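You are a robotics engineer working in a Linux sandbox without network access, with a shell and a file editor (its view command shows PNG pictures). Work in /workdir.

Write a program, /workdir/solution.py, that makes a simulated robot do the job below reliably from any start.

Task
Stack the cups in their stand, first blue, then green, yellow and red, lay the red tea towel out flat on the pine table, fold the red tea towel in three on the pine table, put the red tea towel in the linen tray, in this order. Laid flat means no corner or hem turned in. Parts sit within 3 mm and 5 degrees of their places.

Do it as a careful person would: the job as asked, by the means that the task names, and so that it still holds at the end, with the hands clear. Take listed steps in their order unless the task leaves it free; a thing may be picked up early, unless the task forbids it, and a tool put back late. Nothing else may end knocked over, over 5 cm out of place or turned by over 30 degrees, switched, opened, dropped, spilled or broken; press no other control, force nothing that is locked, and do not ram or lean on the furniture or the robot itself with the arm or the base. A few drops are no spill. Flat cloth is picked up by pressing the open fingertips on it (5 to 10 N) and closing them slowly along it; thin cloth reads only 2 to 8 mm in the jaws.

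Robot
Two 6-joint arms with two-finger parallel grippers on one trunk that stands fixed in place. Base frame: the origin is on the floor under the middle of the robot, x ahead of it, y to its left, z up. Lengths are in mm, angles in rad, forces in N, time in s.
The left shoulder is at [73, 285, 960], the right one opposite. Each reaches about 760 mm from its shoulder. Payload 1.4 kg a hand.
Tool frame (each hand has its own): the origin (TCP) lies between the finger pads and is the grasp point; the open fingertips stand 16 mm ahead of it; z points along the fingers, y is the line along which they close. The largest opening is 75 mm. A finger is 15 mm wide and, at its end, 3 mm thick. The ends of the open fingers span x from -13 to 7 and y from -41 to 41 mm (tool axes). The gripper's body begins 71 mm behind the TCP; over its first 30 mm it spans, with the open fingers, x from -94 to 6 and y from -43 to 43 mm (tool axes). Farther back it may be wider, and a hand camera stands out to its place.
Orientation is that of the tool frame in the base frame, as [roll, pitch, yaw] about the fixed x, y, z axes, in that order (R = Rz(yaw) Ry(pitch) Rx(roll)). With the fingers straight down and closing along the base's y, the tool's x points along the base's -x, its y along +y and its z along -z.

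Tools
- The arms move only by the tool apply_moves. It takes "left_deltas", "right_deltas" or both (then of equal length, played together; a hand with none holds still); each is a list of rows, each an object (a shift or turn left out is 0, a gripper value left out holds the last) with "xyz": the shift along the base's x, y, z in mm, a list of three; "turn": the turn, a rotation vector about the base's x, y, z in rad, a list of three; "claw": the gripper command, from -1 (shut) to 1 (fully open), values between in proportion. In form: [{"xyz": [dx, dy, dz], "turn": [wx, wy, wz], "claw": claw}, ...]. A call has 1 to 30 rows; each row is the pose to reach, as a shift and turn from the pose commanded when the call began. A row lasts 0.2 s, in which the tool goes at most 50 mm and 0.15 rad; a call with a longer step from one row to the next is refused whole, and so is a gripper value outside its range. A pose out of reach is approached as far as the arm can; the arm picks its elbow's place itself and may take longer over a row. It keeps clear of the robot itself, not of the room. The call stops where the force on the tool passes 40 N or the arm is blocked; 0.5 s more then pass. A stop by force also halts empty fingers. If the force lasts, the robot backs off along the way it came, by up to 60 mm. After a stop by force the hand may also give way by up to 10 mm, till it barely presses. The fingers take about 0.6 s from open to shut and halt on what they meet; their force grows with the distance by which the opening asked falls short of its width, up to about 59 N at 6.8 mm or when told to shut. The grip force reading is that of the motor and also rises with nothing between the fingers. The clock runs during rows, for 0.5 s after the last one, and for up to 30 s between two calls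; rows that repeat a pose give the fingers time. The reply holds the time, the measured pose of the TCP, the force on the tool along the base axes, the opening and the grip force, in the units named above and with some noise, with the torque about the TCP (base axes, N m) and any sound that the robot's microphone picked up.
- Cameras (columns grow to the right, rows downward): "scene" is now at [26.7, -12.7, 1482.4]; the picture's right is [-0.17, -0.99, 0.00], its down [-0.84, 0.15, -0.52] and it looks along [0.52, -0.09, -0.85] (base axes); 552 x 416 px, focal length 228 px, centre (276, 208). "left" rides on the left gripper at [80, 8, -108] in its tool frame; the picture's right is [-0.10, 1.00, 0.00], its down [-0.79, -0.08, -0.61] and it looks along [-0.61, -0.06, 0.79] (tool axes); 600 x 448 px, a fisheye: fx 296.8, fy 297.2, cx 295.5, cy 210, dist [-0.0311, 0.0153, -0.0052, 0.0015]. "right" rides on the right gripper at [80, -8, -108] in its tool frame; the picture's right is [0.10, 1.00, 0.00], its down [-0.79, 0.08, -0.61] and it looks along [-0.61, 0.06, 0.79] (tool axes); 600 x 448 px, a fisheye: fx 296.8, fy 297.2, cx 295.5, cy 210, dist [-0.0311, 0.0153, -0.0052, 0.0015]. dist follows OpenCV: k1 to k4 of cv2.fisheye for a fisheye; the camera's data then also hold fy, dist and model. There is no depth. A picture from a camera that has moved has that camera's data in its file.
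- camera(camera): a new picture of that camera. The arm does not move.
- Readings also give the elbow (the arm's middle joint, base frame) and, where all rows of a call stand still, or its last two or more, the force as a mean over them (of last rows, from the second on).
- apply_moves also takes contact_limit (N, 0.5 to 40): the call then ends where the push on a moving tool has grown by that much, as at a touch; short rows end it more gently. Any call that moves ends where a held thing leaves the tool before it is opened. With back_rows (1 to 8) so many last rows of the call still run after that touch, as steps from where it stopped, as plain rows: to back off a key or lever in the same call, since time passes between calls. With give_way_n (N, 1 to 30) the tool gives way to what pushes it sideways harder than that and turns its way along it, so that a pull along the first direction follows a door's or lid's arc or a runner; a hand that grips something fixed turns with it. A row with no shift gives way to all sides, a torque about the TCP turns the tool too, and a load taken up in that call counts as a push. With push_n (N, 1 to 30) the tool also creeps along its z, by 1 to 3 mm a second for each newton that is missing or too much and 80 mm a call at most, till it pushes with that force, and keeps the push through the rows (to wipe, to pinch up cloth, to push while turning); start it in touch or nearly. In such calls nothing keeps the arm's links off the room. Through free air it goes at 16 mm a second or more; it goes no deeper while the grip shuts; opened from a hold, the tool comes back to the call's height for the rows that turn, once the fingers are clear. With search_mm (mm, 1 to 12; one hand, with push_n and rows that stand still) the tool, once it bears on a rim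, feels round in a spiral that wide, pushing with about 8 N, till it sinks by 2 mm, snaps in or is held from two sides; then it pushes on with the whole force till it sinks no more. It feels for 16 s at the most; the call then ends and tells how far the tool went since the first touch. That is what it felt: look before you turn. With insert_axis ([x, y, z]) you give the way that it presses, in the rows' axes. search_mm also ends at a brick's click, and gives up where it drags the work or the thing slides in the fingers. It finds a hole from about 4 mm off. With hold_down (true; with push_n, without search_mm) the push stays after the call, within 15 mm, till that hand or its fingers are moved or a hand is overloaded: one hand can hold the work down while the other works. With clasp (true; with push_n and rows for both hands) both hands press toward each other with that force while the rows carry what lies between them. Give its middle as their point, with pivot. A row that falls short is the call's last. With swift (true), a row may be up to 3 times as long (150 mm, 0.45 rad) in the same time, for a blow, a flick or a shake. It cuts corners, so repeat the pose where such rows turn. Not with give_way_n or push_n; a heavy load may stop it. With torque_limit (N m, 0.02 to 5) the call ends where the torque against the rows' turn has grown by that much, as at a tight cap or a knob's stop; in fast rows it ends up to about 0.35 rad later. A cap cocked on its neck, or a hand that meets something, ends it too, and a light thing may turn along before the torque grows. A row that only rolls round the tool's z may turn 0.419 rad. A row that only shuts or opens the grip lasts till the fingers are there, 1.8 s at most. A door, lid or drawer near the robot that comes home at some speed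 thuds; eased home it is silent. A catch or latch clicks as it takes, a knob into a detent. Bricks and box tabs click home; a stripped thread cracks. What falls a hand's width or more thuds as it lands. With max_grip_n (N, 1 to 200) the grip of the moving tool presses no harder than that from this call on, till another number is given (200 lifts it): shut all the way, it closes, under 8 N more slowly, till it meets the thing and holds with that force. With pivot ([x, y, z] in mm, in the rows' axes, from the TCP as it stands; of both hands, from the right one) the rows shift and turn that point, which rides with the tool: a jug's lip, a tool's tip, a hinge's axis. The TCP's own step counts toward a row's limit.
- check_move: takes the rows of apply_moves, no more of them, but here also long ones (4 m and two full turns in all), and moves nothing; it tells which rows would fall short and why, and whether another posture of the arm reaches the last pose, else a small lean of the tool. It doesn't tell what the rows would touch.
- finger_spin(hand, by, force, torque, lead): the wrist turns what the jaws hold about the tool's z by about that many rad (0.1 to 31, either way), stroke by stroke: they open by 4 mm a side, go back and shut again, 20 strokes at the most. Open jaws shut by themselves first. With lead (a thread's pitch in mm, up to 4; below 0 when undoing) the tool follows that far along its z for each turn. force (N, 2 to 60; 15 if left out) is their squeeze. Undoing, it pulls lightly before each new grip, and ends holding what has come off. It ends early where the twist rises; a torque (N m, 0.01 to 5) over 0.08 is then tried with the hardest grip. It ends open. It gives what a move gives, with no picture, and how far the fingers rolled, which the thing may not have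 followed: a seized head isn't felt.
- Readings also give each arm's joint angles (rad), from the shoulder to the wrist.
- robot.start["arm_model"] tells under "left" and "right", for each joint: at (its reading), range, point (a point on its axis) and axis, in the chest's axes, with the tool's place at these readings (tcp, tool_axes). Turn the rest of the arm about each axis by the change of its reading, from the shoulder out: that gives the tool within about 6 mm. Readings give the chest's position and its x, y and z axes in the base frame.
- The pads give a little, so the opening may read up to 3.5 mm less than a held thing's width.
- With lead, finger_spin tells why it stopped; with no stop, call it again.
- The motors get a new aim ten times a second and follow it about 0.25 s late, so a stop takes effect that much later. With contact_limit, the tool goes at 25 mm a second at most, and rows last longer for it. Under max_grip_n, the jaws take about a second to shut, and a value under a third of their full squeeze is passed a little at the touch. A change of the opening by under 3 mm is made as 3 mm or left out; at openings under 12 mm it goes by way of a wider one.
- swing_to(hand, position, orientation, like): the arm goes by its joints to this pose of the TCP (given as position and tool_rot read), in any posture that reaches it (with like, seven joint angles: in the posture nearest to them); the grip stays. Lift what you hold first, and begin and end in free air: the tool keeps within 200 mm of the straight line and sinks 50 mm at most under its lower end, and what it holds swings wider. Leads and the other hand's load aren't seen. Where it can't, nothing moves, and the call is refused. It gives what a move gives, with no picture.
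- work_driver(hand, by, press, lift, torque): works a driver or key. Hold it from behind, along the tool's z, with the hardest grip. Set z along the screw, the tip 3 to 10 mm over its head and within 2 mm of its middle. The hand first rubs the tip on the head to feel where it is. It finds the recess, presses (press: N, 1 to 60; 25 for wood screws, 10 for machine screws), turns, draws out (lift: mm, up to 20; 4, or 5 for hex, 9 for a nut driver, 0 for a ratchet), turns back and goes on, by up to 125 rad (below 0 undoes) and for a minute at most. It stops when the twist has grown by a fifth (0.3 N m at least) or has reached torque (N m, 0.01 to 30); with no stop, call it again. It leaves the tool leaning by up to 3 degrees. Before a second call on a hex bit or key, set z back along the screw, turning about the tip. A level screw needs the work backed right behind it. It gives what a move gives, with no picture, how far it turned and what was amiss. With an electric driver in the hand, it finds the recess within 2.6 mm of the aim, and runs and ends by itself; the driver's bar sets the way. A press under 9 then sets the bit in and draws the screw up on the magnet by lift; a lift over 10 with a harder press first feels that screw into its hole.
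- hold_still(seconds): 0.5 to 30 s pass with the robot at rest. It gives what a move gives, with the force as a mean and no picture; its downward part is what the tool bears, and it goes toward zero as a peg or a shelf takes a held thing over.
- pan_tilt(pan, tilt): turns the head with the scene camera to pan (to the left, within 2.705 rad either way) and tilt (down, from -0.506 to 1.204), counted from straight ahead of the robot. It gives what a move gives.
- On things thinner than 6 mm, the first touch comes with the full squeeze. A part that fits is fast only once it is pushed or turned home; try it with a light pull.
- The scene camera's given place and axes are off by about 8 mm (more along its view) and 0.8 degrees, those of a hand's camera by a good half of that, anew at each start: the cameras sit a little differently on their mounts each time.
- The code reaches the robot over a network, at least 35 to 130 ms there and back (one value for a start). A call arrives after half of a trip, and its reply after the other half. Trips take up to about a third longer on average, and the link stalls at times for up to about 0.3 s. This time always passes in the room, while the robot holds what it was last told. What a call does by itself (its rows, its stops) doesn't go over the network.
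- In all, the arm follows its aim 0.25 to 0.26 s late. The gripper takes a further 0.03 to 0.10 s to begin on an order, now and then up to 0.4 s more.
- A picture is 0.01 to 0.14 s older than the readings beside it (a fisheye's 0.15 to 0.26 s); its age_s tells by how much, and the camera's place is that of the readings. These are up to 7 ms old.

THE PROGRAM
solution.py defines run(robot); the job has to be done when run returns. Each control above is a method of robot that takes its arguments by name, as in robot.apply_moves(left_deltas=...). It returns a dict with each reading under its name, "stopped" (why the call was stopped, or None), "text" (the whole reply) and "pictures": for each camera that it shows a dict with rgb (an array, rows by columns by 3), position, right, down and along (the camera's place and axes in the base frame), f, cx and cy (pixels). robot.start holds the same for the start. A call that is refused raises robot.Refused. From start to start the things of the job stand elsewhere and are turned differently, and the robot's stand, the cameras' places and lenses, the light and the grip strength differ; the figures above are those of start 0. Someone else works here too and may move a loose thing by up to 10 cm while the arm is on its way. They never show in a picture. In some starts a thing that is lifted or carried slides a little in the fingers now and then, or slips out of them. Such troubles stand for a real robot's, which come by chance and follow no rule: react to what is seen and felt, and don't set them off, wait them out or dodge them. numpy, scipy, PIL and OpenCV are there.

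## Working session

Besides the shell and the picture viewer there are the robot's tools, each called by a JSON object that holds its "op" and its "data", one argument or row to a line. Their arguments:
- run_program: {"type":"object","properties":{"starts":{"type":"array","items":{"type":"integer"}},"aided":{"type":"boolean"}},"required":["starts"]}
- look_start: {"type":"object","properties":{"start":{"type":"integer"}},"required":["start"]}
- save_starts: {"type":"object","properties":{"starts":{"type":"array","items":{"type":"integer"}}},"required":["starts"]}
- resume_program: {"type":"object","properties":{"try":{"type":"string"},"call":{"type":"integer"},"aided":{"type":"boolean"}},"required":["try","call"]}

Start 0 reads:
clock: 0.0
left_position: [274.4, 7.8, 973.0]
left_tool_rot: [-3.138, 0.011, 3.138]
left_contact_force: [-0.7, 0.0, 0.2]
left_wrist_torque: [0.01, 0.02, -0.03]
left_opening: 74.9
left_grip_force: 0.0
left_joint angles: [0.85, 0.456, 0.0, 1.29, 1.388, 1.578, 0.846]
left_elbow: [149.9, 197.9, 1197.1]
right_position: [173.4, -528.5, 1021.7]
right_tool_rot: [-3.131, -0.007, 3.136]
right_contact_force: [0.5, 0.1, -0.1]
right_wrist_torque: [0.02, 0.03, -0.02]
right_opening: 74.9
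right_grip_force: 0.0
right_joint angles: [-0.96, 0.028, 0.0, 1.632, 1.477, 1.583, -0.955]
right_elbow: [76.1, -323.1, 1224.0]
chest position: [0.0, 0.0, 959.8]
chest axes: [[1.0, -0.0004, 0.0], [0.0004, 1.0, 0.0], [0.0, 0.0, 1.0]]
head pan, tilt: [-0.173, 1.019]
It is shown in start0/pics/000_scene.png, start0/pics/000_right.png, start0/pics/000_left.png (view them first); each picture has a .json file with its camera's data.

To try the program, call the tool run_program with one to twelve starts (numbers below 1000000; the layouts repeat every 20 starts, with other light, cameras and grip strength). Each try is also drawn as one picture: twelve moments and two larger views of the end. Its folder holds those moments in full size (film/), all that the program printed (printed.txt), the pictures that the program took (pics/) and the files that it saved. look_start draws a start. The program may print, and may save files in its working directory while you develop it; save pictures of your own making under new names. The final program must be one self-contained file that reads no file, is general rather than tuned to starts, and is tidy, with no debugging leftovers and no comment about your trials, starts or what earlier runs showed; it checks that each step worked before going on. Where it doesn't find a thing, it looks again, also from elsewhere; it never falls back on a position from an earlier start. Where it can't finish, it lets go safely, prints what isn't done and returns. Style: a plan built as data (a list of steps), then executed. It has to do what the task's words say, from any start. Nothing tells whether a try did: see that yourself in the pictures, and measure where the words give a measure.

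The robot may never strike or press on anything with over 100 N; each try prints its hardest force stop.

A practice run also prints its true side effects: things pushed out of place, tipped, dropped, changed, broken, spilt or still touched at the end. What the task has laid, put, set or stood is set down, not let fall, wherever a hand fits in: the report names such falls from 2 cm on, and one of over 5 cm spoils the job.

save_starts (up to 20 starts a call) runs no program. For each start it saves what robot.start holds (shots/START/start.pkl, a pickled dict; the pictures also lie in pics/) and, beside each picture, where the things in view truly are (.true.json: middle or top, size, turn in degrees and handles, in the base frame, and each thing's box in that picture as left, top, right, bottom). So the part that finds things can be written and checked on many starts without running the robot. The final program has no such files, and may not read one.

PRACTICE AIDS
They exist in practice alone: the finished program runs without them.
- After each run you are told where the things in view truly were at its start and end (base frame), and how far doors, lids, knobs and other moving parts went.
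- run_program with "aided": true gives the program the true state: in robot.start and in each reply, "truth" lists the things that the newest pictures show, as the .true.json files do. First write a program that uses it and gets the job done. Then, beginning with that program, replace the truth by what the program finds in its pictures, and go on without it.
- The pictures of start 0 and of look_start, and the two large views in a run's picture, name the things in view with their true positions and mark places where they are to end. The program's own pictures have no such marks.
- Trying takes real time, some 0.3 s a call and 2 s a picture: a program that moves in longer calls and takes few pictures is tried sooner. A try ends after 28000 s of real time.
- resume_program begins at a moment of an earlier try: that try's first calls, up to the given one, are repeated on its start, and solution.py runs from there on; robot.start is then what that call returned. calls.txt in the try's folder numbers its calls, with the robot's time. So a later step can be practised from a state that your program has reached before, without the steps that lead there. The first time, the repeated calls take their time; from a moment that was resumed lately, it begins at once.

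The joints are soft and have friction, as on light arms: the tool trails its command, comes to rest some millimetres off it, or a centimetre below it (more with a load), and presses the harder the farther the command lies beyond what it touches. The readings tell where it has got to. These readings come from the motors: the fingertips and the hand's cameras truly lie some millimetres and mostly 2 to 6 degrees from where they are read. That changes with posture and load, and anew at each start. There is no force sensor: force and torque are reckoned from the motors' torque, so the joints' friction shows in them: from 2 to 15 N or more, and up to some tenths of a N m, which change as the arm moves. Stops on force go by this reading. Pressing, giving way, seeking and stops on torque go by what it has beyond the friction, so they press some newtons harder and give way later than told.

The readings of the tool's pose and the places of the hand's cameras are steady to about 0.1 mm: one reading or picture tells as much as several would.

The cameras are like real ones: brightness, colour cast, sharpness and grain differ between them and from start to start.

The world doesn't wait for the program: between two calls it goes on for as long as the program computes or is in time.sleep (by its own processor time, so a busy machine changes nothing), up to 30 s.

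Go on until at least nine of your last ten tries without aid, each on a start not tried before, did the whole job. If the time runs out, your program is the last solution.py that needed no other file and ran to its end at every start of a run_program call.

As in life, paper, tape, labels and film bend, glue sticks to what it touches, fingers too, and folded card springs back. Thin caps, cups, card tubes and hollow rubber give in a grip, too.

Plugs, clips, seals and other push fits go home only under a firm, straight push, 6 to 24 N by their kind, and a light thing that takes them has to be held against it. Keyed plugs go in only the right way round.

```bash
cd /workdir; ls -laR . | head -50; cat start0/pics/*.json; nproc; free -g; python3 -c "import numpy, scipy, cv2, PIL; print(numpy.__version__, scipy.__version__, cv2.__version__, PIL.__version__)"; python3 --version
```

```text
.:
total 16
drwxr-xr-x  4 agent agent 4096 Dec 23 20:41 .
drwxr-xr-x 22 root  root  4096 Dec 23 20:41 ..
drwxr-xr-x  2 agent agent 4096 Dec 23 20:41 pics
drwxr-xr-x  3 agent agent 4096 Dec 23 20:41 start0

./pics:
total 8
drwxr-xr-x 2 agent agent 4096 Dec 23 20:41 .
drwxr-xr-x 4 agent agent 4096 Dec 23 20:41 ..

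./start0:
total 12
drwxr-xr-x 3 agent agent 4096 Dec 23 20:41 .
drwxr-xr-x 4 agent agent 4096 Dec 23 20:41 ..
drwxr-xr-x 2 agent agent 4096 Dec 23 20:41 pics

./start0/pics:
total 1052
drwxr-xr-x 2 agent agent   4096 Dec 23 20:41 .
drwxr-xr-x 3 agent agent   4096 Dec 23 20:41 ..
-rw-r--r-- 1 agent agent    274 Jan  1  1970 000_left.json
-rw-r--r-- 1 agent agent 397380 Jan  1  1970 000_left.png
-rw-r--r-- 1 agent agent    273 Jan  1  1970 000_right.json
-rw-r--r-- 1 agent agent 364566 Jan  1  1970 000_right.png
-rw-r--r-- 1 agent agent    193 Jan  1  1970 000_scene.json
-rw-r--r-- 1 agent agent 284316 Jan  1  1970 000_scene.png
{"position": [193.0, 15.9, 1079.0], "right": [0.1021, 0.9948, -0.0012], "down": [0.7788, -0.0792, 0.6223], "along": [0.6189, -0.0645, -0.7827], "f": 296.8, "cx": 295.5, "cy": 210.0, "fy": 297.2, "dist": [-0.0311, 0.0153, -0.0052, 0.0015], "model": "fisheye", "age_s": 0.221}{"position": [94.4, -534.4, 1130.5], "right": [-0.0918, 0.9957, -0.0092], "down": [0.7911, 0.0785, 0.6066], "along": [0.6047, 0.0484, -0.795], "f": 296.8, "cx": 295.5, "cy": 210.0, "fy": 297.2, "dist": [-0.0311, 0.0153, -0.0052, 0.0015], "model": "fisheye", "age_s": 0.224}{"position": [26.7, -12.7, 1482.4], "right": [-0.172, -0.9851, 0.0], "down": [-0.8394, 0.1466, -0.5233], "along": [0.5155, -0.09, -0.8521], "f": 228.3, "cx": 276.0, "cy": 208.0, "age_s": 0.045}2
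               total        used        free      shared  buff/cache   available
Mem:               3           0           3           0           0           3
Swap:              0           0           0
2.3.5 1.16.1 4.12.0 12.3.0
Python 3.13.15
```

View /workdir/start0/pics/000_scene.png

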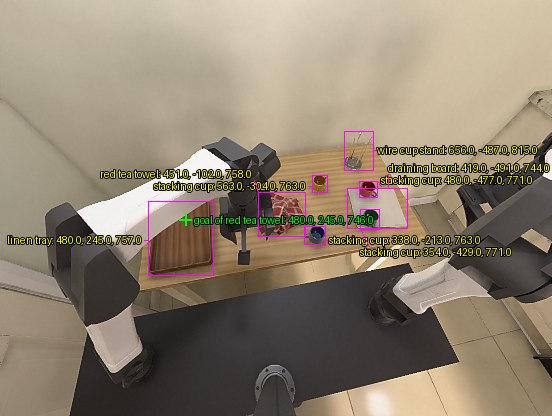

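View /workdir/start0/pics/000_left.png

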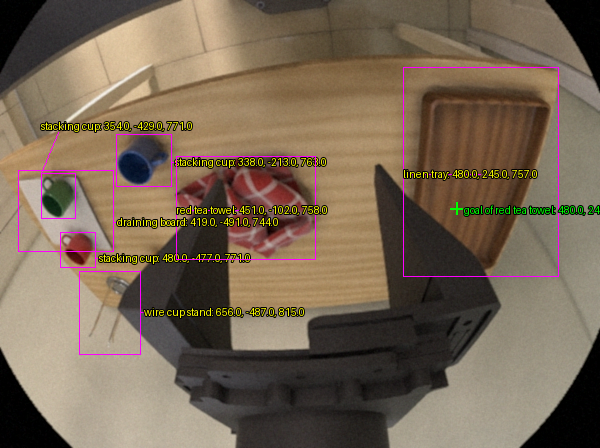

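View /workdir/start0/pics/000_right.png

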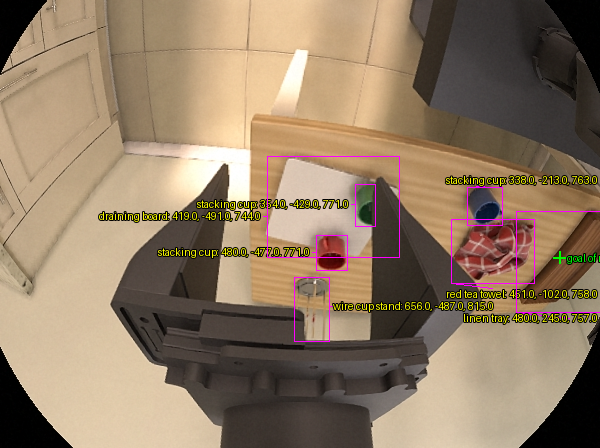

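{"op": "save_starts", "data": {
  "starts": [0,1,2,3,4,5,6,7,8,9,10,11,12,13,14,15,16,17,18,19]
}}

```text
shots/0: start.pkl, pics/000_scene.true.json, pics/000_right.true.json, pics/000_left.true.json
shots/1: start.pkl, pics/000_scene.true.json, pics/000_right.true.json, pics/000_left.true.json
shots/2: start.pkl, pics/000_scene.true.json, pics/000_right.true.json, pics/000_left.true.json
shots/3: start.pkl, pics/000_scene.true.json, pics/000_right.true.json, pics/000_left.true.json
shots/4: start.pkl, pics/000_scene.true.json, pics/000_right.true.json, pics/000_left.true.json
shots/5: start.pkl, pics/000_scene.true.json, pics/000_right.true.json, pics/000_left.true.json
shots/6: start.pkl, pics/000_scene.true.json, pics/000_right.true.json, pics/000_left.true.json
shots/7: start.pkl, pics/000_scene.true.json, pics/000_right.true.json, pics/000_left.true.json
shots/8: start.pkl, pics/000_scene.true.json, pics/000_right.true.json, pics/000_left.true.json
shots/9: start.pkl, pics/000_scene.true.json, pics/000_right.true.json, pics/000_left.true.json
shots/10: start.pkl, pics/000_scene.true.json, pics/000_right.true.json, pics/000_left.true.json
shots/11: start.pkl, pics/000_scene.true.json, pics/000_right.true.json, pics/000_left.true.json
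shots/12: start.pkl, pics/000_scene.true.json, pics/000_right.true.json, pics/000_left.true.json
shots/13: start.pkl, pics/000_scene.true.json, pics/000_right.true.json, pics/000_left.true.json
shots/14: start.pkl, pics/000_scene.true.json, pics/000_right.true.json, pics/000_left.true.json
shots/15: start.pkl, pics/000_scene.true.json, pics/000_right.true.json, pics/000_left.true.json
shots/16: start.pkl, pics/000_scene.true.json, pics/000_right.true.json, pics/000_left.true.json
shots/17: start.pkl, pics/000_scene.true.json, pics/000_right.true.json, pics/000_left.true.json
shots/18: start.pkl, pics/000_scene.true.json, pics/000_right.true.json, pics/000_left.true.json
shots/19: start.pkl, pics/000_scene.true.json, pics/000_right.true.json, pics/000_left.true.json
```

```bash
cd /workdir; ls -R shots/0; cat shots/0/pics/000_scene.true.json; echo; python3 -c "
import pickle, numpy as np
s=pickle.load(open('shots/0/start.pkl','rb'))
for k,v in s.items():
    if k=='pictures':
        for c,p in v.items():
            print(c,{kk:(vv if kk!='rgb' else vv.shape) for kk,vv in p.items()})
    else: print(k,':',v)
"
```

```text
shots/0:
pics
start.pkl

shots/0/pics:
000_left.json
000_left.png
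000_left.true.json
000_right.json
000_right.png
000_right.true.json
000_scene.json
000_scene.png
000_scene.true.json
{"time_s": 0.0, "things": [{"name": "wire cup stand", "centre": [656.0, -487.0, 815.0], "size": [80.0, 80.0, 151.0], "yaw": 39.0, "tilt": 0, "foot_top_z": [740.0, 891.0], "box": [344, 131, 373, 170]}, {"name": "stacking cup", "centre": [338.0, -213.0, 763.0], "size": [74.0, 54.0, 46.0], "yaw": 86.0, "tilt": 0, "foot_top_z": [740.0, 786.0], "box": [304, 226, 325, 244]}, {"name": "stacking cup", "centre": [354.0, -429.0, 771.0], "size": [74.0, 54.0, 46.0], "yaw": -179.0, "tilt": 0, "foot_top_z": [748.0, 794.0], "box": [360, 209, 379, 229]}, {"name": "stacking cup", "centre": [563.0, -304.0, 763.0], "size": [74.0, 54.0, 46.0], "yaw": -60.0, "tilt": 0, "foot_top_z": [740.0, 786.0], "box": [312, 175, 327, 192]}, {"name": "stacking cup", "centre": [480.0, -477.0, 771.0], "size": [74.0, 54.0, 46.0], "yaw": -153.0, "tilt": 0, "foot_top_z": [748.0, 794.0], "box": [359, 181, 377, 197]}, {"name": "red tea towel", "centre": [451.0, -102.0, 758.0], "corners": [[410.0, -202.0, 754.0], [517.0, -193.0, 741.0], [514.0, -12.0, 743.0], [377.0, -35.0, 750.0]], "top_z": 801.0, "own_corners": [[479.0, -13.0, 745.0], [389.0, -134.0, 741.0], [410.0, -197.0, 757.0], [550.0, -56.0, 742.0]], "lies_open": 0.22, "box": [258, 192, 305, 236]}, {"name": "pine table", "top": [514.0, -120.0, 740.0], "size": [1010.0, 489.0], "yaw": -90.0}, {"name": "linen tray", "top": [480.0, 245.0, 746.0], "size": [188.0, 338.0], "yaw": -90.0}, {"name": "draining board", "centre": [419.0, -491.0, 744.0], "size": [190.0, 180.0, 8.0], "yaw": -99.0, "tilt": 0, "foot_top_z": [740.0, 748.0], "box": [347, 188, 407, 228]}, {"name": "linen tray", "centre": [480.0, 245.0, 757.0], "size": [200.0, 350.0, 35.0], "yaw":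 -90.0, "tilt": 0, "foot_top_z": [740.0, 775.0], "box": [148, 201, 213, 275]}]}
stopped : None
text : clock: 0.0
left_position: [274.4, 7.8, 973.0]
left_tool_rot: [-3.138, 0.011, 3.138]
left_contact_force: [-0.7, 0.0, 0.2]
left_wrist_torque: [0.01, 0.02, -0.03]
left_opening: 74.9
left_grip_force: 0.0
left_joint angles: [0.85, 0.456, 0.0, 1.29, 1.388, 1.578, 0.846]
left_elbow: [149.9, 197.9, 1197.1]
right_position: [173.4, -528.5, 1021.7]
right_tool_rot: [-3.131, -0.007, 3.136]
right_contact_force: [0.5, 0.1, -0.1]
right_wrist_torque: [0.02, 0.03, -0.02]
right_opening: 74.9
right_grip_force: 0.0
right_joint angles: [-0.96, 0.028, 0.0, 1.632, 1.477, 1.583, -0.955]
right_elbow: [76.1, -323.1, 1224.0]
chest position: [0.0, 0.0, 959.8]
chest axes: [[1.0, -0.0004, 0.0], [0.0004, 1.0, 0.0], [0.0, 0.0, 1.0]]
head pan, tilt: [-0.173, 1.019]
clock : 0.0
left_position : [274.4, 7.8, 973.0]
left_tool_rot : [-3.138, 0.011, 3.138]
left_contact_force : [-0.7, 0.0, 0.2]
left_wrist_torque : [0.01, 0.02, -0.03]
left_opening : 74.9
left_grip_force : 0.0
left_joint angles : [0.85, 0.456, 0.0, 1.29, 1.388, 1.578, 0.846]
left_elbow : [149.9, 197.9, 1197.1]
right_position : [173.4, -528.5, 1021.7]
right_tool_rot : [-3.131, -0.007, 3.136]
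right_contact_force : [0.5, 0.1, -0.1]
right_wrist_torque : [0.02, 0.03, -0.02]
right_opening : 74.9
right_grip_force : 0.0
right_joint angles : [-0.96, 0.028, 0.0, 1.632, 1.477, 1.583, -0.955]
right_elbow : [76.1, -323.1, 1224.0]
chest position : [0.0, 0.0, 959.8]
chest axes : [[1.0, -0.0004, 0.0], [0.0004, 1.0, 0.0], [0.0, 0.0, 1.0]]
head pan, tilt : [-0.173, 1.019]
scene {'position': array([  26.7,  -12.7, 1482.4]), 'right': array([-0.172 , -0.9851,  0.    ]), 'down': array([-0.8394,  0.1466, -0.5233]), 'along': array([ 0.5155, -0.09  , -0.8521]), 'f': 228.3, 'cx': 276.0, 'cy': 208.0, 'age_s': 0.045, 'rgb': (416, 552, 3)}
right {'position': array([  94.4, -534.4, 1130.5]), 'right': array([-0.0918,  0.9957, -0.0092]), 'down': array([0.7911, 0.0785, 0.6066]), 'along': array([ 0.6047,  0.0484, -0.795 ]), 'f': 296.8, 'cx': 295.5, 'cy': 210.0, 'fy': 297.2, 'dist': array([-0.0311,  0.0153, -0.0052,  0.0015]), 'model': 'fisheye', 'age_s': 0.224, 'rgb': (448, 600, 3)}
left {'position': array([ 193. ,   15.9, 1079. ]), 'right': array([ 0.1021,  0.9948, -0.0012]), 'down': array([ 0.7788, -0.0792,  0.6223]), 'along': array([ 0.6189, -0.0645, -0.7827]), 'f': 296.8, 'cx': 295.5, 'cy': 210.0, 'fy': 297.2, 'dist': array([-0.0311,  0.0153, -0.0052,  0.0015]), 'model': 'fisheye', 'age_s': 0.221, 'rgb': (448, 600, 3)}
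arm_model : {'left': {'at': [0.8498, 0.45518, 0.0, 1.29015, 1.38684, 1.57725, 0.84596], 'range': [[-2.58309, 3.01942], [-1.53589, 2.05949], [0.0, 0.0], [0.03491, 3.05433], [-1.53589, 1.53589], [0.03491, 3.10669], [-2.05949, 2.05949]], 'point': [[60.0, 300.0, -40.9], [73.2, 285.0, 0.0], [73.2, 285.0, 0.0], [149.8, 197.8, 237.1], [315.9, 8.7, 253.7], [342.5, -21.5, 180.1], [316.8, 8.1, 144.4]], 'axis': [[0.0, 0.0, -1.0], [0.7512, 0.6601, 0.0], [0.0, 0.0, 0.0], [0.7512, 0.6601, 0.0], [0.7512, 0.6601, 0.0], [0.6601, -0.7512, 0.0096], [-0.0112, 0.0029, 0.9999]], 'slides': [False, False, False, False, False, False, False], 'tcp': [274.3, 7.9, 12.9], 'tool_axes': [[-0.9999, 0.0039, -0.0112], [0.0039, 1.0, -0.0029], [0.0112, -0.0029, -0.9999]]}, 'right': {'at': [-0.96045, 0.02827, 0.0, 1.63223, 1.47742, 1.58214, -0.95504], 'range': [[-2.58309, 3.01942], [-1.53589, 2.05949], [0.0, 0.0], [0.03491, 3.05433], [-1.53589, 1.53589], [0.03491, 3.10669], [-2.05949, 2.05949]], 'point': [[60.0, -300.0, -40.9], [71.5, -316.4, 0.0], [71.5, -316.4, 0.0], [75.8, -322.5, 263.9], [218.7, -526.8, 301.7], [241.5, -559.4, 227.9], [218.6, -527.4, 192.4]], 'axis': [[0.0, 0.0, 1.0], [0.8195, 0.5732, 0.0], [0.0, 0.0, 0.0], [0.8195, 0.5732, 0.0], [0.8195, 0.5732, 0.0], [-0.5731, 0.8194, -0.0037], [-0.0072, -0.0096, -0.9999]], 'slides': [False, False, False, False, False, False, False], 'tcp': [173.6, -528.4, 61.7], 'tool_axes': [[-1.0, 0.0054, 0.0072], [0.0053, 0.9999, -0.0096], [-0.0072, -0.0096, -0.9999]]}}
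```

```bash
cd /workdir; python3 -c "
import json,pickle
for i in range(20):
    t=json.load(open(f'shots/{i}/pics/000_scene.true.json'))
    s=pickle.load(open(f'shots/{i}/start.pkl','rb'))
    print('---',i, s['left_position'], s['right_position'], s['head pan, tilt'], s['chest position'], s['pictures']['scene']['f'])
    for th in t['things']:
        print('  ',th['name'], th.get('centre',th.get('top')), th.get('size'), th.get('yaw'), th.get('lies_open',''), th.get('top_z',''))
"
python3 -c "
import pickle, numpy as np, cv2
ims=[pickle.load(open(f'shots/{i}/start.pkl','rb'))['pictures']['scene']['rgb'] for i in range(20)]
import os
os.makedirs('view',exist_ok=True)
for k in range(0,20,6):
    g=ims[k:k+6]
    while len(g)<6: g.append(np.zeros_like(g[0]))
    m=np.vstack([np.hstack(g[:3]),np.hstack(g[3:])])
    cv2.imwrite(f'view/sc{k}.png',m[...,::-1])
"
```

```text
--- 0 [274.4, 7.8, 973.0] [173.4, -528.5, 1021.7] [-0.173, 1.019] [0.0, 0.0, 959.8] 228.3
   wire cup stand [656.0, -487.0, 815.0] [80.0, 80.0, 151.0] 39.0  
   stacking cup [338.0, -213.0, 763.0] [74.0, 54.0, 46.0] 86.0  
   stacking cup [354.0, -429.0, 771.0] [74.0, 54.0, 46.0] -179.0  
   stacking cup [563.0, -304.0, 763.0] [74.0, 54.0, 46.0] -60.0  
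   stacking cup [480.0, -477.0, 771.0] [74.0, 54.0, 46.0] -153.0  
   red tea towel [451.0, -102.0, 758.0] None None 0.22 801.0
   pine table [514.0, -120.0, 740.0] [1010.0, 489.0] -90.0  
   linen tray [480.0, 245.0, 746.0] [188.0, 338.0] -90.0  
   draining board [419.0, -491.0, 744.0] [190.0, 180.0, 8.0] -99.0  
   linen tray [480.0, 245.0, 757.0] [200.0, 350.0, 35.0] -90.0  
--- 1 [273.4, -25.7, 975.2] [175.7, -537.1, 996.1] [-0.211, 1.129] [-0.0, -0.1, 959.9] 258.2
   wire cup stand [584.0, -292.0, 815.0] [80.0, 80.0, 151.0] -85.0  
   stacking cup [560.0, -541.0, 763.0] [74.0, 54.0, 46.0] 75.0  
   stacking cup [360.0, -438.0, 771.0] [74.0, 54.0, 46.0] -97.0  
   stacking cup [348.0, -219.0, 763.0] [74.0, 54.0, 46.0] -78.0  
   stacking cup [417.0, -575.0, 771.0] [74.0, 54.0, 46.0] -61.0  
   red tea towel [453.0, -111.0, 760.0] None None 0.19 802.0
   pine table [514.0, -120.0, 740.0] [1010.0, 489.0] -90.0  
   linen tray [480.0, 245.0, 746.0] [188.0, 338.0] -90.0  
   draining board [399.0, -489.0, 744.0] [190.0, 180.0, 8.0] -97.0  
   linen tray [480.0, 245.0, 757.0] [200.0, 350.0, 35.0] -90.0  
--- 2 [273.5, 19.4, 972.5] [308.3, -245.4, 1031.9] [-0.04, 1.004] [-0.1, -0.3, 960.0] 265.7
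   wire cup stand [507.0, -183.0, 815.0] [80.0, 80.0, 151.0] 107.0  
   stacking cup [319.0, -455.0, 771.0] [74.0, 54.0, 46.0] 127.0  
   stacking cup [600.0, -392.0, 763.0] [74.0, 54.0, 46.0] -85.0  
   stacking cup [423.0, -471.0, 771.0] [74.0, 54.0, 46.0] 23.0  
   stacking cup [335.0, -236.0, 763.0] [74.0, 54.0, 46.0] 112.0  
   red tea towel [495.0, -53.0, 759.0] None None 0.19 810.0
   linen tray [480.0, 345.0, 746.0] [188.0, 338.0] -90.0  
   draining board [385.0, -407.0, 744.0] [190.0, 180.0, 8.0] -94.0  
--- 3 [268.4, 55.8, 1013.6] [311.3, -241.6, 971.5] [0.003, 1.007] [0.0, -0.2, 960.0] 239.3
   wire cup stand [585.0, -213.0, 815.0] [80.0, 80.0, 151.0] 6.0  
   stacking cup [626.0, -438.0, 763.0] [74.0, 54.0, 46.0] 98.0  
   stacking cup [317.0, -261.0, 771.0] [74.0, 54.0, 46.0] 91.0  
   stacking cup [393.0, -275.0, 771.0] [74.0, 54.0, 46.0] 79.0  
   stacking cup [342.0, -465.0, 766.0] [74.0, 54.0, 46.0] -150.0  
   red tea towel [465.0, 46.0, 759.0] None None 0.21 815.0
   linen tray [480.0, 395.0, 746.0] [188.0, 338.0] -90.0  
   draining board [385.0, -348.0, 744.0] [190.0, 180.0, 8.0] -93.0  
--- 4 [270.0, 46.7, 972.1] [209.5, -516.1, 1011.4] [-0.134, 1.134] [0.0, -0.0, 959.8] 219.5
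   wire cup stand [653.0, -339.0, 815.0] [80.0, 80.0, 151.0] 175.0  
   stacking cup [337.0, -196.0, 763.0] [74.0, 54.0, 46.0] 143.0  
   stacking cup [446.0, -375.0, 771.0] [74.0, 54.0, 46.0] 102.0  
   stacking cup [488.0, -266.0, 766.0] [74.0, 54.0, 46.0] 36.0  
   stacking cup [353.0, -466.0, 771.0] [74.0, 54.0, 46.0] -88.0  
   red tea towel [476.0, -12.0, 760.0] None None 0.2 808.0
   pine table [514.0, -20.0, 740.0] [1010.0, 489.0] -90.0  
   linen tray [480.0, 345.0, 746.0] [188.0, 338.0] -90.0  
   draining board [388.0, -377.0, 744.0] [190.0, 180.0, 8.0] -91.0  
   linen tray [480.0, 345.0, 757.0] [200.0, 350.0, 35.0] -90.0  
--- 5 [274.6, -13.3, 973.0] [190.5, -523.8, 969.7] [-0.15, 1.054] [0.0, 0.1, 960.1] 278.8
   wire cup stand [583.0, -280.0, 815.0] [80.0, 80.0, 151.0] -154.0  
   stacking cup [470.0, -340.0, 763.0] [74.0, 54.0, 46.0] 113.0  
   stacking cup [522.0, -453.0, 763.0] [74.0, 54.0, 46.0] 26.0  
   stacking cup [347.0, -243.0, 771.0] [74.0, 54.0, 46.0] -148.0  
   stacking cup [355.0, -410.0, 771.0] [74.0, 54.0, 46.0] 168.0  
   red tea towel [482.0, -101.0, 759.0] None None 0.24 810.0
   linen tray [430.0, 295.0, 746.0] [188.0, 338.0] -90.0  
   draining board [358.0, -326.0, 744.0] [190.0, 180.0, 8.0] -98.0  
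   linen tray [430.0, 295.0, 757.0] [200.0, 350.0, 35.0] -90.0  
--- 6 [269.7, 49.0, 972.1] [319.6, -230.8, 1031.0] [-0.01, 1.012] [0.0, -0.2, 960.0] 238.4
   wire cup stand [649.0, -268.0, 815.0] [80.0, 80.0, 151.0] 66.0  
   stacking cup [502.0, -448.0, 769.0] [74.0, 54.0, 46.0] -170.0  
   stacking cup [476.0, -196.0, 763.0] [74.0, 54.0, 46.0] -94.0  
   stacking cup [365.0, -250.0, 763.0] [74.0, 54.0, 46.0] 12.0  
   stacking cup [327.0, -461.0, 771.0] [74.0, 54.0, 46.0] -47.0  
   red tea towel [455.0, 44.0, 759.0] None None 0.23 808.0
   pine table [514.0, -20.0, 740.0] [1010.0, 489.0] -90.0  
   linen tray [480.0, 345.0, 746.0] [188.0, 338.0] -90.0  
   draining board [394.0, -392.0, 744.0] [190.0, 180.0, 8.0] -84.0  
   linen tray [480.0, 345.0, 757.0] [200.0, 350.0, 35.0] -90.0  
--- 7 [266.4, 58.1, 971.8] [279.8, -181.4, 1027.4] [0.045, 1.056] [-0.0, -0.0, 959.8] 267.1
   wire cup stand [619.0, -316.0, 815.0] [80.0, 80.0, 151.0] -160.0  
   stacking cup [458.0, -422.0, 766.0] [74.0, 54.0, 46.0] -70.0  
   stacking cup [285.0, -241.0, 771.0] [74.0, 54.0, 46.0] -52.0  
   stacking cup [344.0, -433.0, 769.0] [74.0, 54.0, 46.0] 43.0  
   stacking cup [559.0, -122.0, 763.0] [74.0, 54.0, 46.0] 108.0  
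   red tea towel [441.0, -3.0, 759.0] None None 0.18 808.0
   pine table [465.0, 30.0, 740.0] [1010.0, 489.0] -90.0  
   linen tray [430.0, 395.0, 746.0] [188.0, 338.0] -90.0  
   draining board [345.0, -325.0, 744.0] [190.0, 180.0, 8.0] -90.0  
   linen tray [430.0, 395.0, 757.0] [200.0, 350.0, 35.0] -90.0  
--- 8 [270.1, -34.3, 974.1] [171.9, -533.9, 991.4] [-0.236, 1.051] [-0.1, -0.1, 960.0] 261.9
   wire cup stand [548.0, -327.0, 815.0] [80.0, 80.0, 151.0] 0.0  
   stacking cup [508.0, -497.0, 771.0] [74.0, 54.0, 46.0] 162.0  
   stacking cup [362.0, -233.0, 763.0] [74.0, 54.0, 46.0] 93.0  
   stacking cup [406.0, -426.0, 771.0] [74.0, 54.0, 46.0] 160.0  
   stacking cup [392.0, -532.0, 771.0] [74.0, 54.0, 46.0] 76.0  
   red tea towel [476.0, -110.0, 760.0] None None 0.19 809.0
   pine table [514.0, -120.0, 740.0] [1010.0, 489.0] -90.0  
   linen tray [480.0, 245.0, 746.0] [188.0, 338.0] -90.0  
   draining board [467.0, -494.0, 744.0] [190.0, 180.0, 8.0] -100.0  
   linen tray [480.0, 245.0, 757.0] [200.0, 350.0, 35.0] -90.0  
--- 9 [268.9, 55.9, 972.0] [323.4, -225.3, 971.7] [0.065, 1.058] [-0.1, -0.1, 960.0] 286.9
   wire cup stand [539.0, -207.0, 815.0] [80.0, 80.0, 151.0] -79.0  
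   stacking cup [617.0, -365.0, 763.0] [74.0, 54.0, 46.0] -149.0  
   stacking cup [279.0, -212.0, 763.0] [74.0, 54.0, 46.0] -41.0  
   stacking cup [371.0, -215.0, 766.0] [74.0, 54.0, 46.0] 134.0  
   stacking cup [294.0, -393.0, 771.0] [74.0, 54.0, 46.0] 155.0  
   red tea towel [443.0, -34.0, 761.0] None None 0.21 810.0
   pine table [465.0, 30.0, 740.0] [1010.0, 489.0] -90.0  
   linen tray [430.0, 395.0, 746.0] [188.0, 338.0] -90.0  
   draining board [344.0, -333.0, 744.0] [190.0, 180.0, 8.0] -84.0  
   linen tray [430.0, 395.0, 757.0] [200.0, 350.0, 35.0] -90.0  
--- 10 [271.1, 44.0, 972.4] [227.8, -498.1, 1003.0] [0.045, 1.045] [-0.1, -0.0, 959.9] 217.5
   wire cup stand [608.0, -219.0, 815.0] [80.0, 80.0, 151.0] -148.0  
   stacking cup [590.0, -329.0, 763.0] [74.0, 54.0, 46.0] -1.0  
   stacking cup [262.0, -282.0, 771.0] [74.0, 54.0, 46.0] -129.0  
   stacking cup [493.0, -161.0, 763.0] [74.0, 54.0, 46.0] 162.0  
   stacking cup [258.0, -383.0, 771.0] [74.0, 54.0, 46.0] -170.0  
   red tea towel [467.0, 40.0, 758.0] None None 0.18 802.0
   pine table [465.0, 30.0, 740.0] [1010.0, 489.0] -90.0  
   linen tray [430.0, 395.0, 746.0] [188.0, 338.0] -90.0  
   draining board [336.0, -333.0, 744.0] [190.0, 180.0, 8.0] -88.0  
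   linen tray [430.0, 395.0, 757.0] [200.0, 350.0, 35.0] -90.0  
--- 11 [264.2, 73.2, 971.2] [252.0, -476.4, 969.1] [0.173, 1.07] [-0.2, -0.2, 960.2] 222.8
   wire cup stand [675.0, -100.0, 815.0] [80.0, 80.0, 151.0] 167.0  
   stacking cup [679.0, -258.0, 763.0] [74.0, 54.0, 46.0] 97.0  
   stacking cup [577.0, -351.0, 763.0] [74.0, 54.0, 46.0] 8.0  
   stacking cup [503.0, -226.0, 771.0] [74.0, 54.0, 46.0] 22.0  
   stacking cup [372.0, -207.0, 771.0] [74.0, 54.0, 46.0] 22.0  
   red tea towel [480.0, 133.0, 758.0] None None 0.21 814.0
   pine table [515.0, 80.0, 740.0] [1010.0, 489.0] -90.0  
   linen tray [480.0, 445.0, 746.0] [188.0, 338.0] -90.0  
   draining board [418.0, -288.0, 744.0] [190.0, 180.0, 8.0] -112.0  
--- 12 [271.0, -26.6, 974.0] [326.9, -347.9, 971.3] [-0.188, 1.08] [-0.2, 0.0, 960.0] 234.3
   wire cup stand [591.0, -405.0, 815.0] [80.0, 80.0, 151.0] -130.0  
   stacking cup [394.0, -458.0, 771.0] [74.0, 54.0, 46.0] 178.0  
   stacking cup [433.0, -557.0, 763.0] [74.0, 54.0, 46.0] -59.0  
   stacking cup [471.0, -247.0, 763.0] [74.0, 54.0, 46.0] -6.0  
   stacking cup [268.0, -424.0, 771.0] [74.0, 54.0, 46.0] -37.0  
   red tea towel [498.0, -63.0, 760.0] None None 0.22 815.0
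   pine table [464.0, -70.0, 740.0] [1010.0, 489.0] -90.0  
   linen tray [430.0, 295.0, 746.0] [188.0, 338.0] -90.0  
   draining board [344.0, -425.0, 744.0] [190.0, 180.0, 8.0] -90.0  
   linen tray [430.0, 295.0, 757.0] [200.0, 350.0, 35.0] -90.0  
--- 13 [272.6, 28.5, 972.3] [327.4, -220.1, 1005.0] [-0.054, 0.97] [-0.1, 0.0, 959.9] 285.1
   wire cup stand [613.0, -238.0, 815.0] [80.0, 80.0, 151.0] 66.0  
   stacking cup [478.0, -339.0, 771.0] [74.0, 54.0, 46.0] -104.0  
   stacking cup [368.0, -303.0, 771.0] [74.0, 54.0, 46.0] 18.0  
   stacking cup [442.0, -195.0, 763.0] [74.0, 54.0, 46.0] 138.0  
   stacking cup [388.0, -487.0, 767.0] [74.0, 54.0, 46.0] -165.0  
   red tea towel [517.0, 10.0, 759.0] None None 0.2 808.0
   linen tray [530.0, 345.0, 746.0] [188.0, 338.0] -90.0  
   draining board [445.0, -375.0, 744.0] [190.0, 180.0, 8.0] -90.0  
--- 14 [273.7, 10.2, 972.9] [296.5, -259.7, 971.1] [-0.145, 1.084] [0.0, -0.1, 959.9] 212.5
   wire cup stand [601.0, -275.0, 815.0] [80.0, 80.0, 151.0] -165.0  
   stacking cup [469.0, -226.0, 763.0] [74.0, 54.0, 46.0] 143.0  
   stacking cup [324.0, -215.0, 763.0] [74.0, 54.0, 46.0] -77.0  
   stacking cup [525.0, -447.0, 763.0] [74.0, 54.0, 46.0] -63.0  
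   stacking cup [325.0, -499.0, 771.0] [74.0, 54.0, 46.0] -4.0  
   red tea towel [497.0, -79.0, 759.0] None None 0.19 801.0
   pine table [464.0, -70.0, 740.0] [1010.0, 489.0] -90.0  
   linen tray [430.0, 295.0, 746.0] [188.0, 338.0] -90.0  
   draining board [339.0, -426.0, 744.0] [190.0, 180.0, 8.0] -93.0  
   linen tray [430.0, 295.0, 757.0] [200.0, 350.0, 35.0] -90.0  
--- 15 [270.9, -24.2, 973.7] [284.6, -304.8, 1028.1] [-0.187, 1.084] [0.0, -0.1, 960.1] 249.6
   wire cup stand [598.0, -401.0, 815.0] [80.0, 80.0, 151.0] 129.0  
   stacking cup [402.0, -449.0, 771.0] [74.0, 54.0, 46.0] -156.0  
   stacking cup [271.0, -555.0, 766.0] [74.0, 54.0, 46.0] -144.0  
   stacking cup [466.0, -239.0, 763.0] [74.0, 54.0, 46.0] 6.0  
   stacking cup [329.0, -239.0, 763.0] [74.0, 54.0, 46.0] -136.0  
   red tea towel [452.0, -44.0, 760.0] None None 0.22 806.0
   pine table [464.0, -70.0, 740.0] [1010.0, 489.0] -90.0  
   linen tray [430.0, 295.0, 746.0] [188.0, 338.0] -90.0  
   draining board [350.0, -434.0, 744.0] [190.0, 180.0, 8.0] -89.0  
   linen tray [430.0, 295.0, 757.0] [200.0, 350.0, 35.0] -90.0  
--- 16 [271.5, 39.1, 972.5] [291.6, -295.1, 1022.4] [-0.059, 1.018] [0.2, 0.0, 960.0] 283.6
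   wire cup stand [527.0, -200.0, 815.0] [80.0, 80.0, 151.0] -34.0  
   stacking cup [570.0, -445.0, 763.0] [74.0, 54.0, 46.0] 174.0  
   stacking cup [327.0, -292.0, 771.0] [74.0, 54.0, 46.0] 33.0  
   stacking cup [600.0, -325.0, 763.0] [74.0, 54.0, 46.0] 151.0  
   stacking cup [332.0, -505.0, 767.0] [74.0, 54.0, 46.0] -5.0  
   red tea towel [522.0, -39.0, 759.0] None None 0.21 803.0
   linen tray [480.0, 345.0, 746.0] [188.0, 338.0] -90.0  
   draining board [400.0, -387.0, 744.0] [190.0, 180.0, 8.0] -90.0  
   linen tray [480.0, 345.0, 757.0] [200.0, 350.0, 35.0] -90.0  
--- 17 [274.3, 0.9, 972.8] [270.0, -360.1, 991.6] [-0.267, 1.047] [-0.1, 0.0, 959.9] 240.9
   wire cup stand [572.0, -366.0, 815.0] [80.0, 80.0, 151.0] 50.0  
   stacking cup [357.0, -244.0, 763.0] [74.0, 54.0, 46.0] -12.0  
   stacking cup [497.0, -586.0, 767.0] [74.0, 54.0, 46.0] -140.0  
   stacking cup [445.0, -341.0, 763.0] [74.0, 54.0, 46.0] 159.0  
   stacking cup [295.0, -563.0, 769.0] [74.0, 54.0, 46.0] 34.0  
   red tea towel [518.0, -159.0, 757.0] None None 0.21 806.0
   linen tray [480.0, 245.0, 746.0] [188.0, 338.0] -90.0  
   draining board [395.0, -475.0, 744.0] [190.0, 180.0, 8.0] -90.0  
   linen tray [480.0, 245.0, 757.0] [200.0, 350.0, 35.0] -90.0  
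--- 18 [274.1, 10.9, 972.6] [281.0, -275.5, 1010.3] [-0.115, 1.038] [0.0, -0.2, 959.9] 222.2
   wire cup stand [599.0, -246.0, 815.0] [80.0, 80.0, 151.0] 163.0  
   stacking cup [555.0, -403.0, 763.0] [74.0, 54.0, 46.0] -74.0  
   stacking cup [249.0, -382.0, 771.0] [74.0, 54.0, 46.0] -127.0  
   stacking cup [373.0, -229.0, 763.0] [74.0, 54.0, 46.0] 4.0  
   stacking cup [283.0, -478.0, 771.0] [74.0, 54.0, 46.0] 11.0  
   red tea towel [433.0, -30.0, 759.0] None None 0.19 808.0
   pine table [464.0, -70.0, 740.0] [1010.0, 489.0] -90.0  
   linen tray [430.0, 295.0, 746.0] [188.0, 338.0] -90.0  
   draining board [331.0, -432.0, 744.0] [190.0, 180.0, 8.0] -91.0  
   linen tray [430.0, 295.0, 757.0] [200.0, 350.0, 35.0] -90.0  
--- 19 [270.3, 44.3, 972.1] [339.8, -199.8, 971.8] [0.051, 0.995] [0.0, -0.0, 959.9] 249.3
   wire cup stand [723.0, -147.0, 815.0] [80.0, 80.0, 151.0] -68.0  
   stacking cup [439.0, -391.0, 766.0] [74.0, 54.0, 46.0] -61.0  
   stacking cup [372.0, -240.0, 771.0] [74.0, 54.0, 46.0] -7.0  
   stacking cup [465.0, -195.0, 771.0] [74.0, 54.0, 46.0] 91.0  
   stacking cup [333.0, -349.0, 767.0] [74.0, 54.0, 46.0] 117.0  
   red tea towel [563.0, -15.0, 760.0] None None 0.23 813.0
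   pine table [565.0, 30.0, 740.0] [1010.0, 489.0] -90.0  
   linen tray [530.0, 395.0, 746.0] [188.0, 338.0] -90.0  
   draining board [440.0, -273.0, 744.0] [190.0, 180.0, 8.0] -91.0  
```

View /workdir/view/sc0.png

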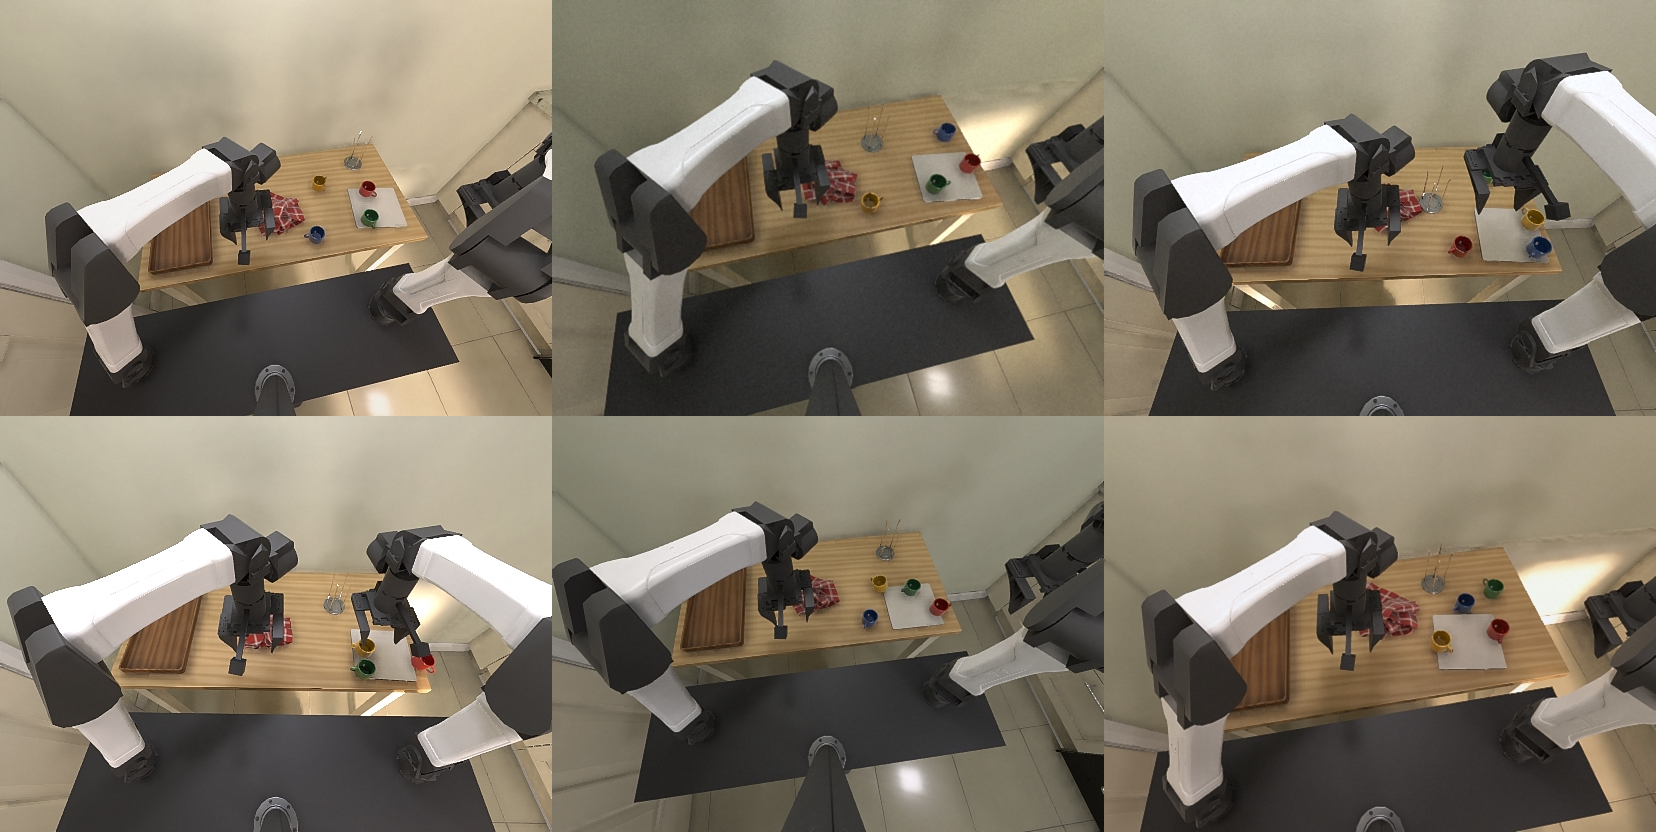

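```bash
cd /workdir; python3 -c "
import json,pickle
for i in range(20):
    t=json.load(open(f'shots/{i}/pics/000_scene.true.json'))
    print(i,[(th.get('tilt'),th.get('foot_top_z')) for th in t['things'] if 'cup' in th['name']])
    for th in t['things']:
        if 'towel' in th['name']: print('     ',th['own_corners'])
"
python3 -c "
import pickle, numpy as np, cv2, json
tiles=[]
for i in range(20):
    s=pickle.load(open(f'shots/{i}/start.pkl','rb'))
    t=json.load(open(f'shots/{i}/pics/000_right.true.json'))
    for th in t['things']:
        if 'stand' in th['name'] and 'box' in th:
            b=th['box']; cx=(b[0]+b[2])//2; cy=(b[1]+b[3])//2
            im=cv2.copyMakeBorder(s['pictures']['right']['rgb'],60,60,60,60,0)
            c=im[cy:cy+120,cx:cx+120]
            c=cv2.resize(c,None,fx=3,fy=3,interpolation=cv2.INTER_CUBIC)
            cv2.putText(c,str(i),(5,20),0,0.7,(255,0,255),2)
            tiles.append(c)
while len(tiles)%5: tiles.append(np.zeros_like(tiles[0]))
m=np.vstack([np.hstack(tiles[k:k+5]) for k in range(0,len(tiles),5)])
cv2.imwrite('view/stands.png',m[...,::-1])
"
```

```text
0 [(0, [740.0, 891.0]), (0, [740.0, 786.0]), (0, [748.0, 794.0]), (0, [740.0, 786.0]), (0, [748.0, 794.0])]
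      [[479.0, -13.0, 745.0], [389.0, -134.0, 741.0], [410.0, -197.0, 757.0], [550.0, -56.0, 742.0]]
1 [(0, [740.0, 891.0]), (0, [740.0, 786.0]), (0, [748.0, 794.0]), (0, [740.0, 786.0]), (0, [748.0, 794.0])]
      [[510.0, -26.0, 741.0], [383.0, -110.0, 742.0], [388.0, -172.0, 771.0], [549.0, -113.0, 743.0]]
2 [(0, [740.0, 891.0]), (0, [748.0, 794.0]), (0, [740.0, 786.0]), (0, [748.0, 794.0]), (0, [740.0, 786.0])]
      [[491.0, 53.0, 741.0], [442.0, -93.0, 742.0], [469.0, -147.0, 761.0], [581.0, -10.0, 741.0]]
3 [(0, [740.0, 891.0]), (0, [740.0, 786.0]), (0, [748.0, 794.0]), (0, [748.0, 794.0]), (13, [734.0, 798.0])]
      [[496.0, 134.0, 742.0], [419.0, 9.0, 741.0], [422.0, -50.0, 750.0], [565.0, 83.0, 741.0]]
4 [(0, [740.0, 891.0]), (0, [740.0, 786.0]), (0, [748.0, 794.0]), (18, [730.0, 802.0]), (0, [748.0, 794.0])]
      [[496.0, 87.0, 741.0], [420.0, -32.0, 741.0], [436.0, -106.0, 757.0], [564.0, 36.0, 741.0]]
5 [(0, [740.0, 891.0]), (0, [740.0, 786.0]), (0, [740.0, 786.0]), (0, [748.0, 794.0]), (0, [748.0, 794.0])]
      [[526.0, -6.0, 745.0], [411.0, -110.0, 742.0], [418.0, -186.0, 750.0], [580.0, -92.0, 741.0]]
6 [(0, [740.0, 891.0]), (12, [739.0, 800.0]), (0, [740.0, 786.0]), (0, [740.0, 786.0]), (0, [748.0, 794.0])]
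      [[442.0, 134.0, 741.0], [408.0, -15.0, 741.0], [466.0, -57.0, 771.0], [538.0, 122.0, 741.0]]
7 [(0, [740.0, 891.0]), (12, [736.0, 797.0]), (0, [748.0, 794.0]), (13, [736.0, 801.0]), (0, [740.0, 786.0])]
      [[476.0, 97.0, 741.0], [379.0, -28.0, 742.0], [389.0, -88.0, 752.0], [526.0, 7.0, 742.0]]
8 [(0, [740.0, 891.0]), (0, [748.0, 794.0]), (0, [740.0, 786.0]), (0, [748.0, 794.0]), (0, [748.0, 794.0])]
      [[513.0, -18.0, 741.0], [416.0, -124.0, 741.0], [418.0, -183.0, 761.0], [569.0, -102.0, 742.0]]
9 [(0, [740.0, 891.0]), (0, [740.0, 786.0]), (0, [740.0, 786.0]), (17, [730.0, 801.0]), (0, [748.0, 794.0])]
      [[472.0, 60.0, 741.0], [373.0, -61.0, 742.0], [386.0, -118.0, 759.0], [523.0, -18.0, 741.0]]
10 [(0, [740.0, 891.0]), (0, [740.0, 786.0]), (0, [748.0, 794.0]), (0, [740.0, 786.0]), (0, [748.0, 794.0])]
      [[482.0, 140.0, 741.0], [410.0, 10.0, 741.0], [428.0, -46.0, 759.0], [552.0, 83.0, 742.0]]
11 [(0, [740.0, 891.0]), (0, [740.0, 786.0]), (0, [740.0, 786.0]), (0, [748.0, 794.0]), (0, [748.0, 794.0])]
      [[474.0, 227.0, 741.0], [431.0, 89.0, 742.0], [471.0, 36.0, 758.0], [564.0, 210.0, 742.0]]
12 [(0, [740.0, 891.0]), (0, [748.0, 794.0]), (0, [740.0, 786.0]), (0, [740.0, 786.0]), (0, [748.0, 794.0])]
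      [[489.0, 31.0, 746.0], [443.0, -110.0, 742.0], [501.0, -166.0, 755.0], [566.0, -4.0, 741.0]]
13 [(0, [740.0, 891.0]), (0, [748.0, 794.0]), (0, [748.0, 794.0]), (0, [740.0, 786.0]), (16, [735.0, 799.0])]
      [[528.0, 118.0, 741.0], [457.0, -12.0, 742.0], [483.0, -83.0, 755.0], [610.0, 30.0, 741.0]]
14 [(0, [740.0, 891.0]), (0, [740.0, 786.0]), (0, [740.0, 786.0]), (0, [740.0, 786.0]), (0, [748.0, 794.0])]
      [[498.0, 27.0, 741.0], [441.0, -117.0, 742.0], [472.0, -172.0, 762.0], [583.0, -54.0, 742.0]]
15 [(0, [740.0, 891.0]), (0, [748.0, 794.0]), (13, [734.0, 798.0]), (0, [740.0, 786.0]), (0, [740.0, 786.0])]
      [[437.0, 51.0, 741.0], [412.0, -96.0, 741.0], [447.0, -139.0, 749.0], [540.0, 33.0, 741.0]]
16 [(0, [740.0, 891.0]), (0, [740.0, 786.0]), (0, [748.0, 794.0]), (0, [740.0, 786.0]), (12, [738.0, 795.0])]
      [[515.0, 51.0, 741.0], [475.0, -89.0, 741.0], [523.0, -140.0, 755.0], [576.0, 18.0, 741.0]]
17 [(0, [740.0, 891.0]), (0, [740.0, 786.0]), (12, [738.0, 797.0]), (0, [740.0, 786.0]), (13, [736.0, 802.0])]
      [[542.0, -67.0, 741.0], [457.0, -187.0, 741.0], [475.0, -255.0, 762.0], [599.0, -105.0, 741.0]]
18 [(0, [740.0, 891.0]), (0, [740.0, 786.0]), (0, [748.0, 794.0]), (0, [740.0, 786.0]), (0, [748.0, 794.0])]
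      [[479.0, 64.0, 741.0], [374.0, -32.0, 741.0], [375.0, -111.0, 763.0], [532.0, -13.0, 741.0]]
19 [(0, [740.0, 891.0]), (15, [731.0, 800.0]), (0, [748.0, 794.0]), (0, [748.0, 794.0]), (18, [732.0, 802.0])]
      [[623.0, 65.0, 741.0], [501.0, -11.0, 741.0], [490.0, -76.0, 756.0], [671.0, -4.0, 741.0]]
```

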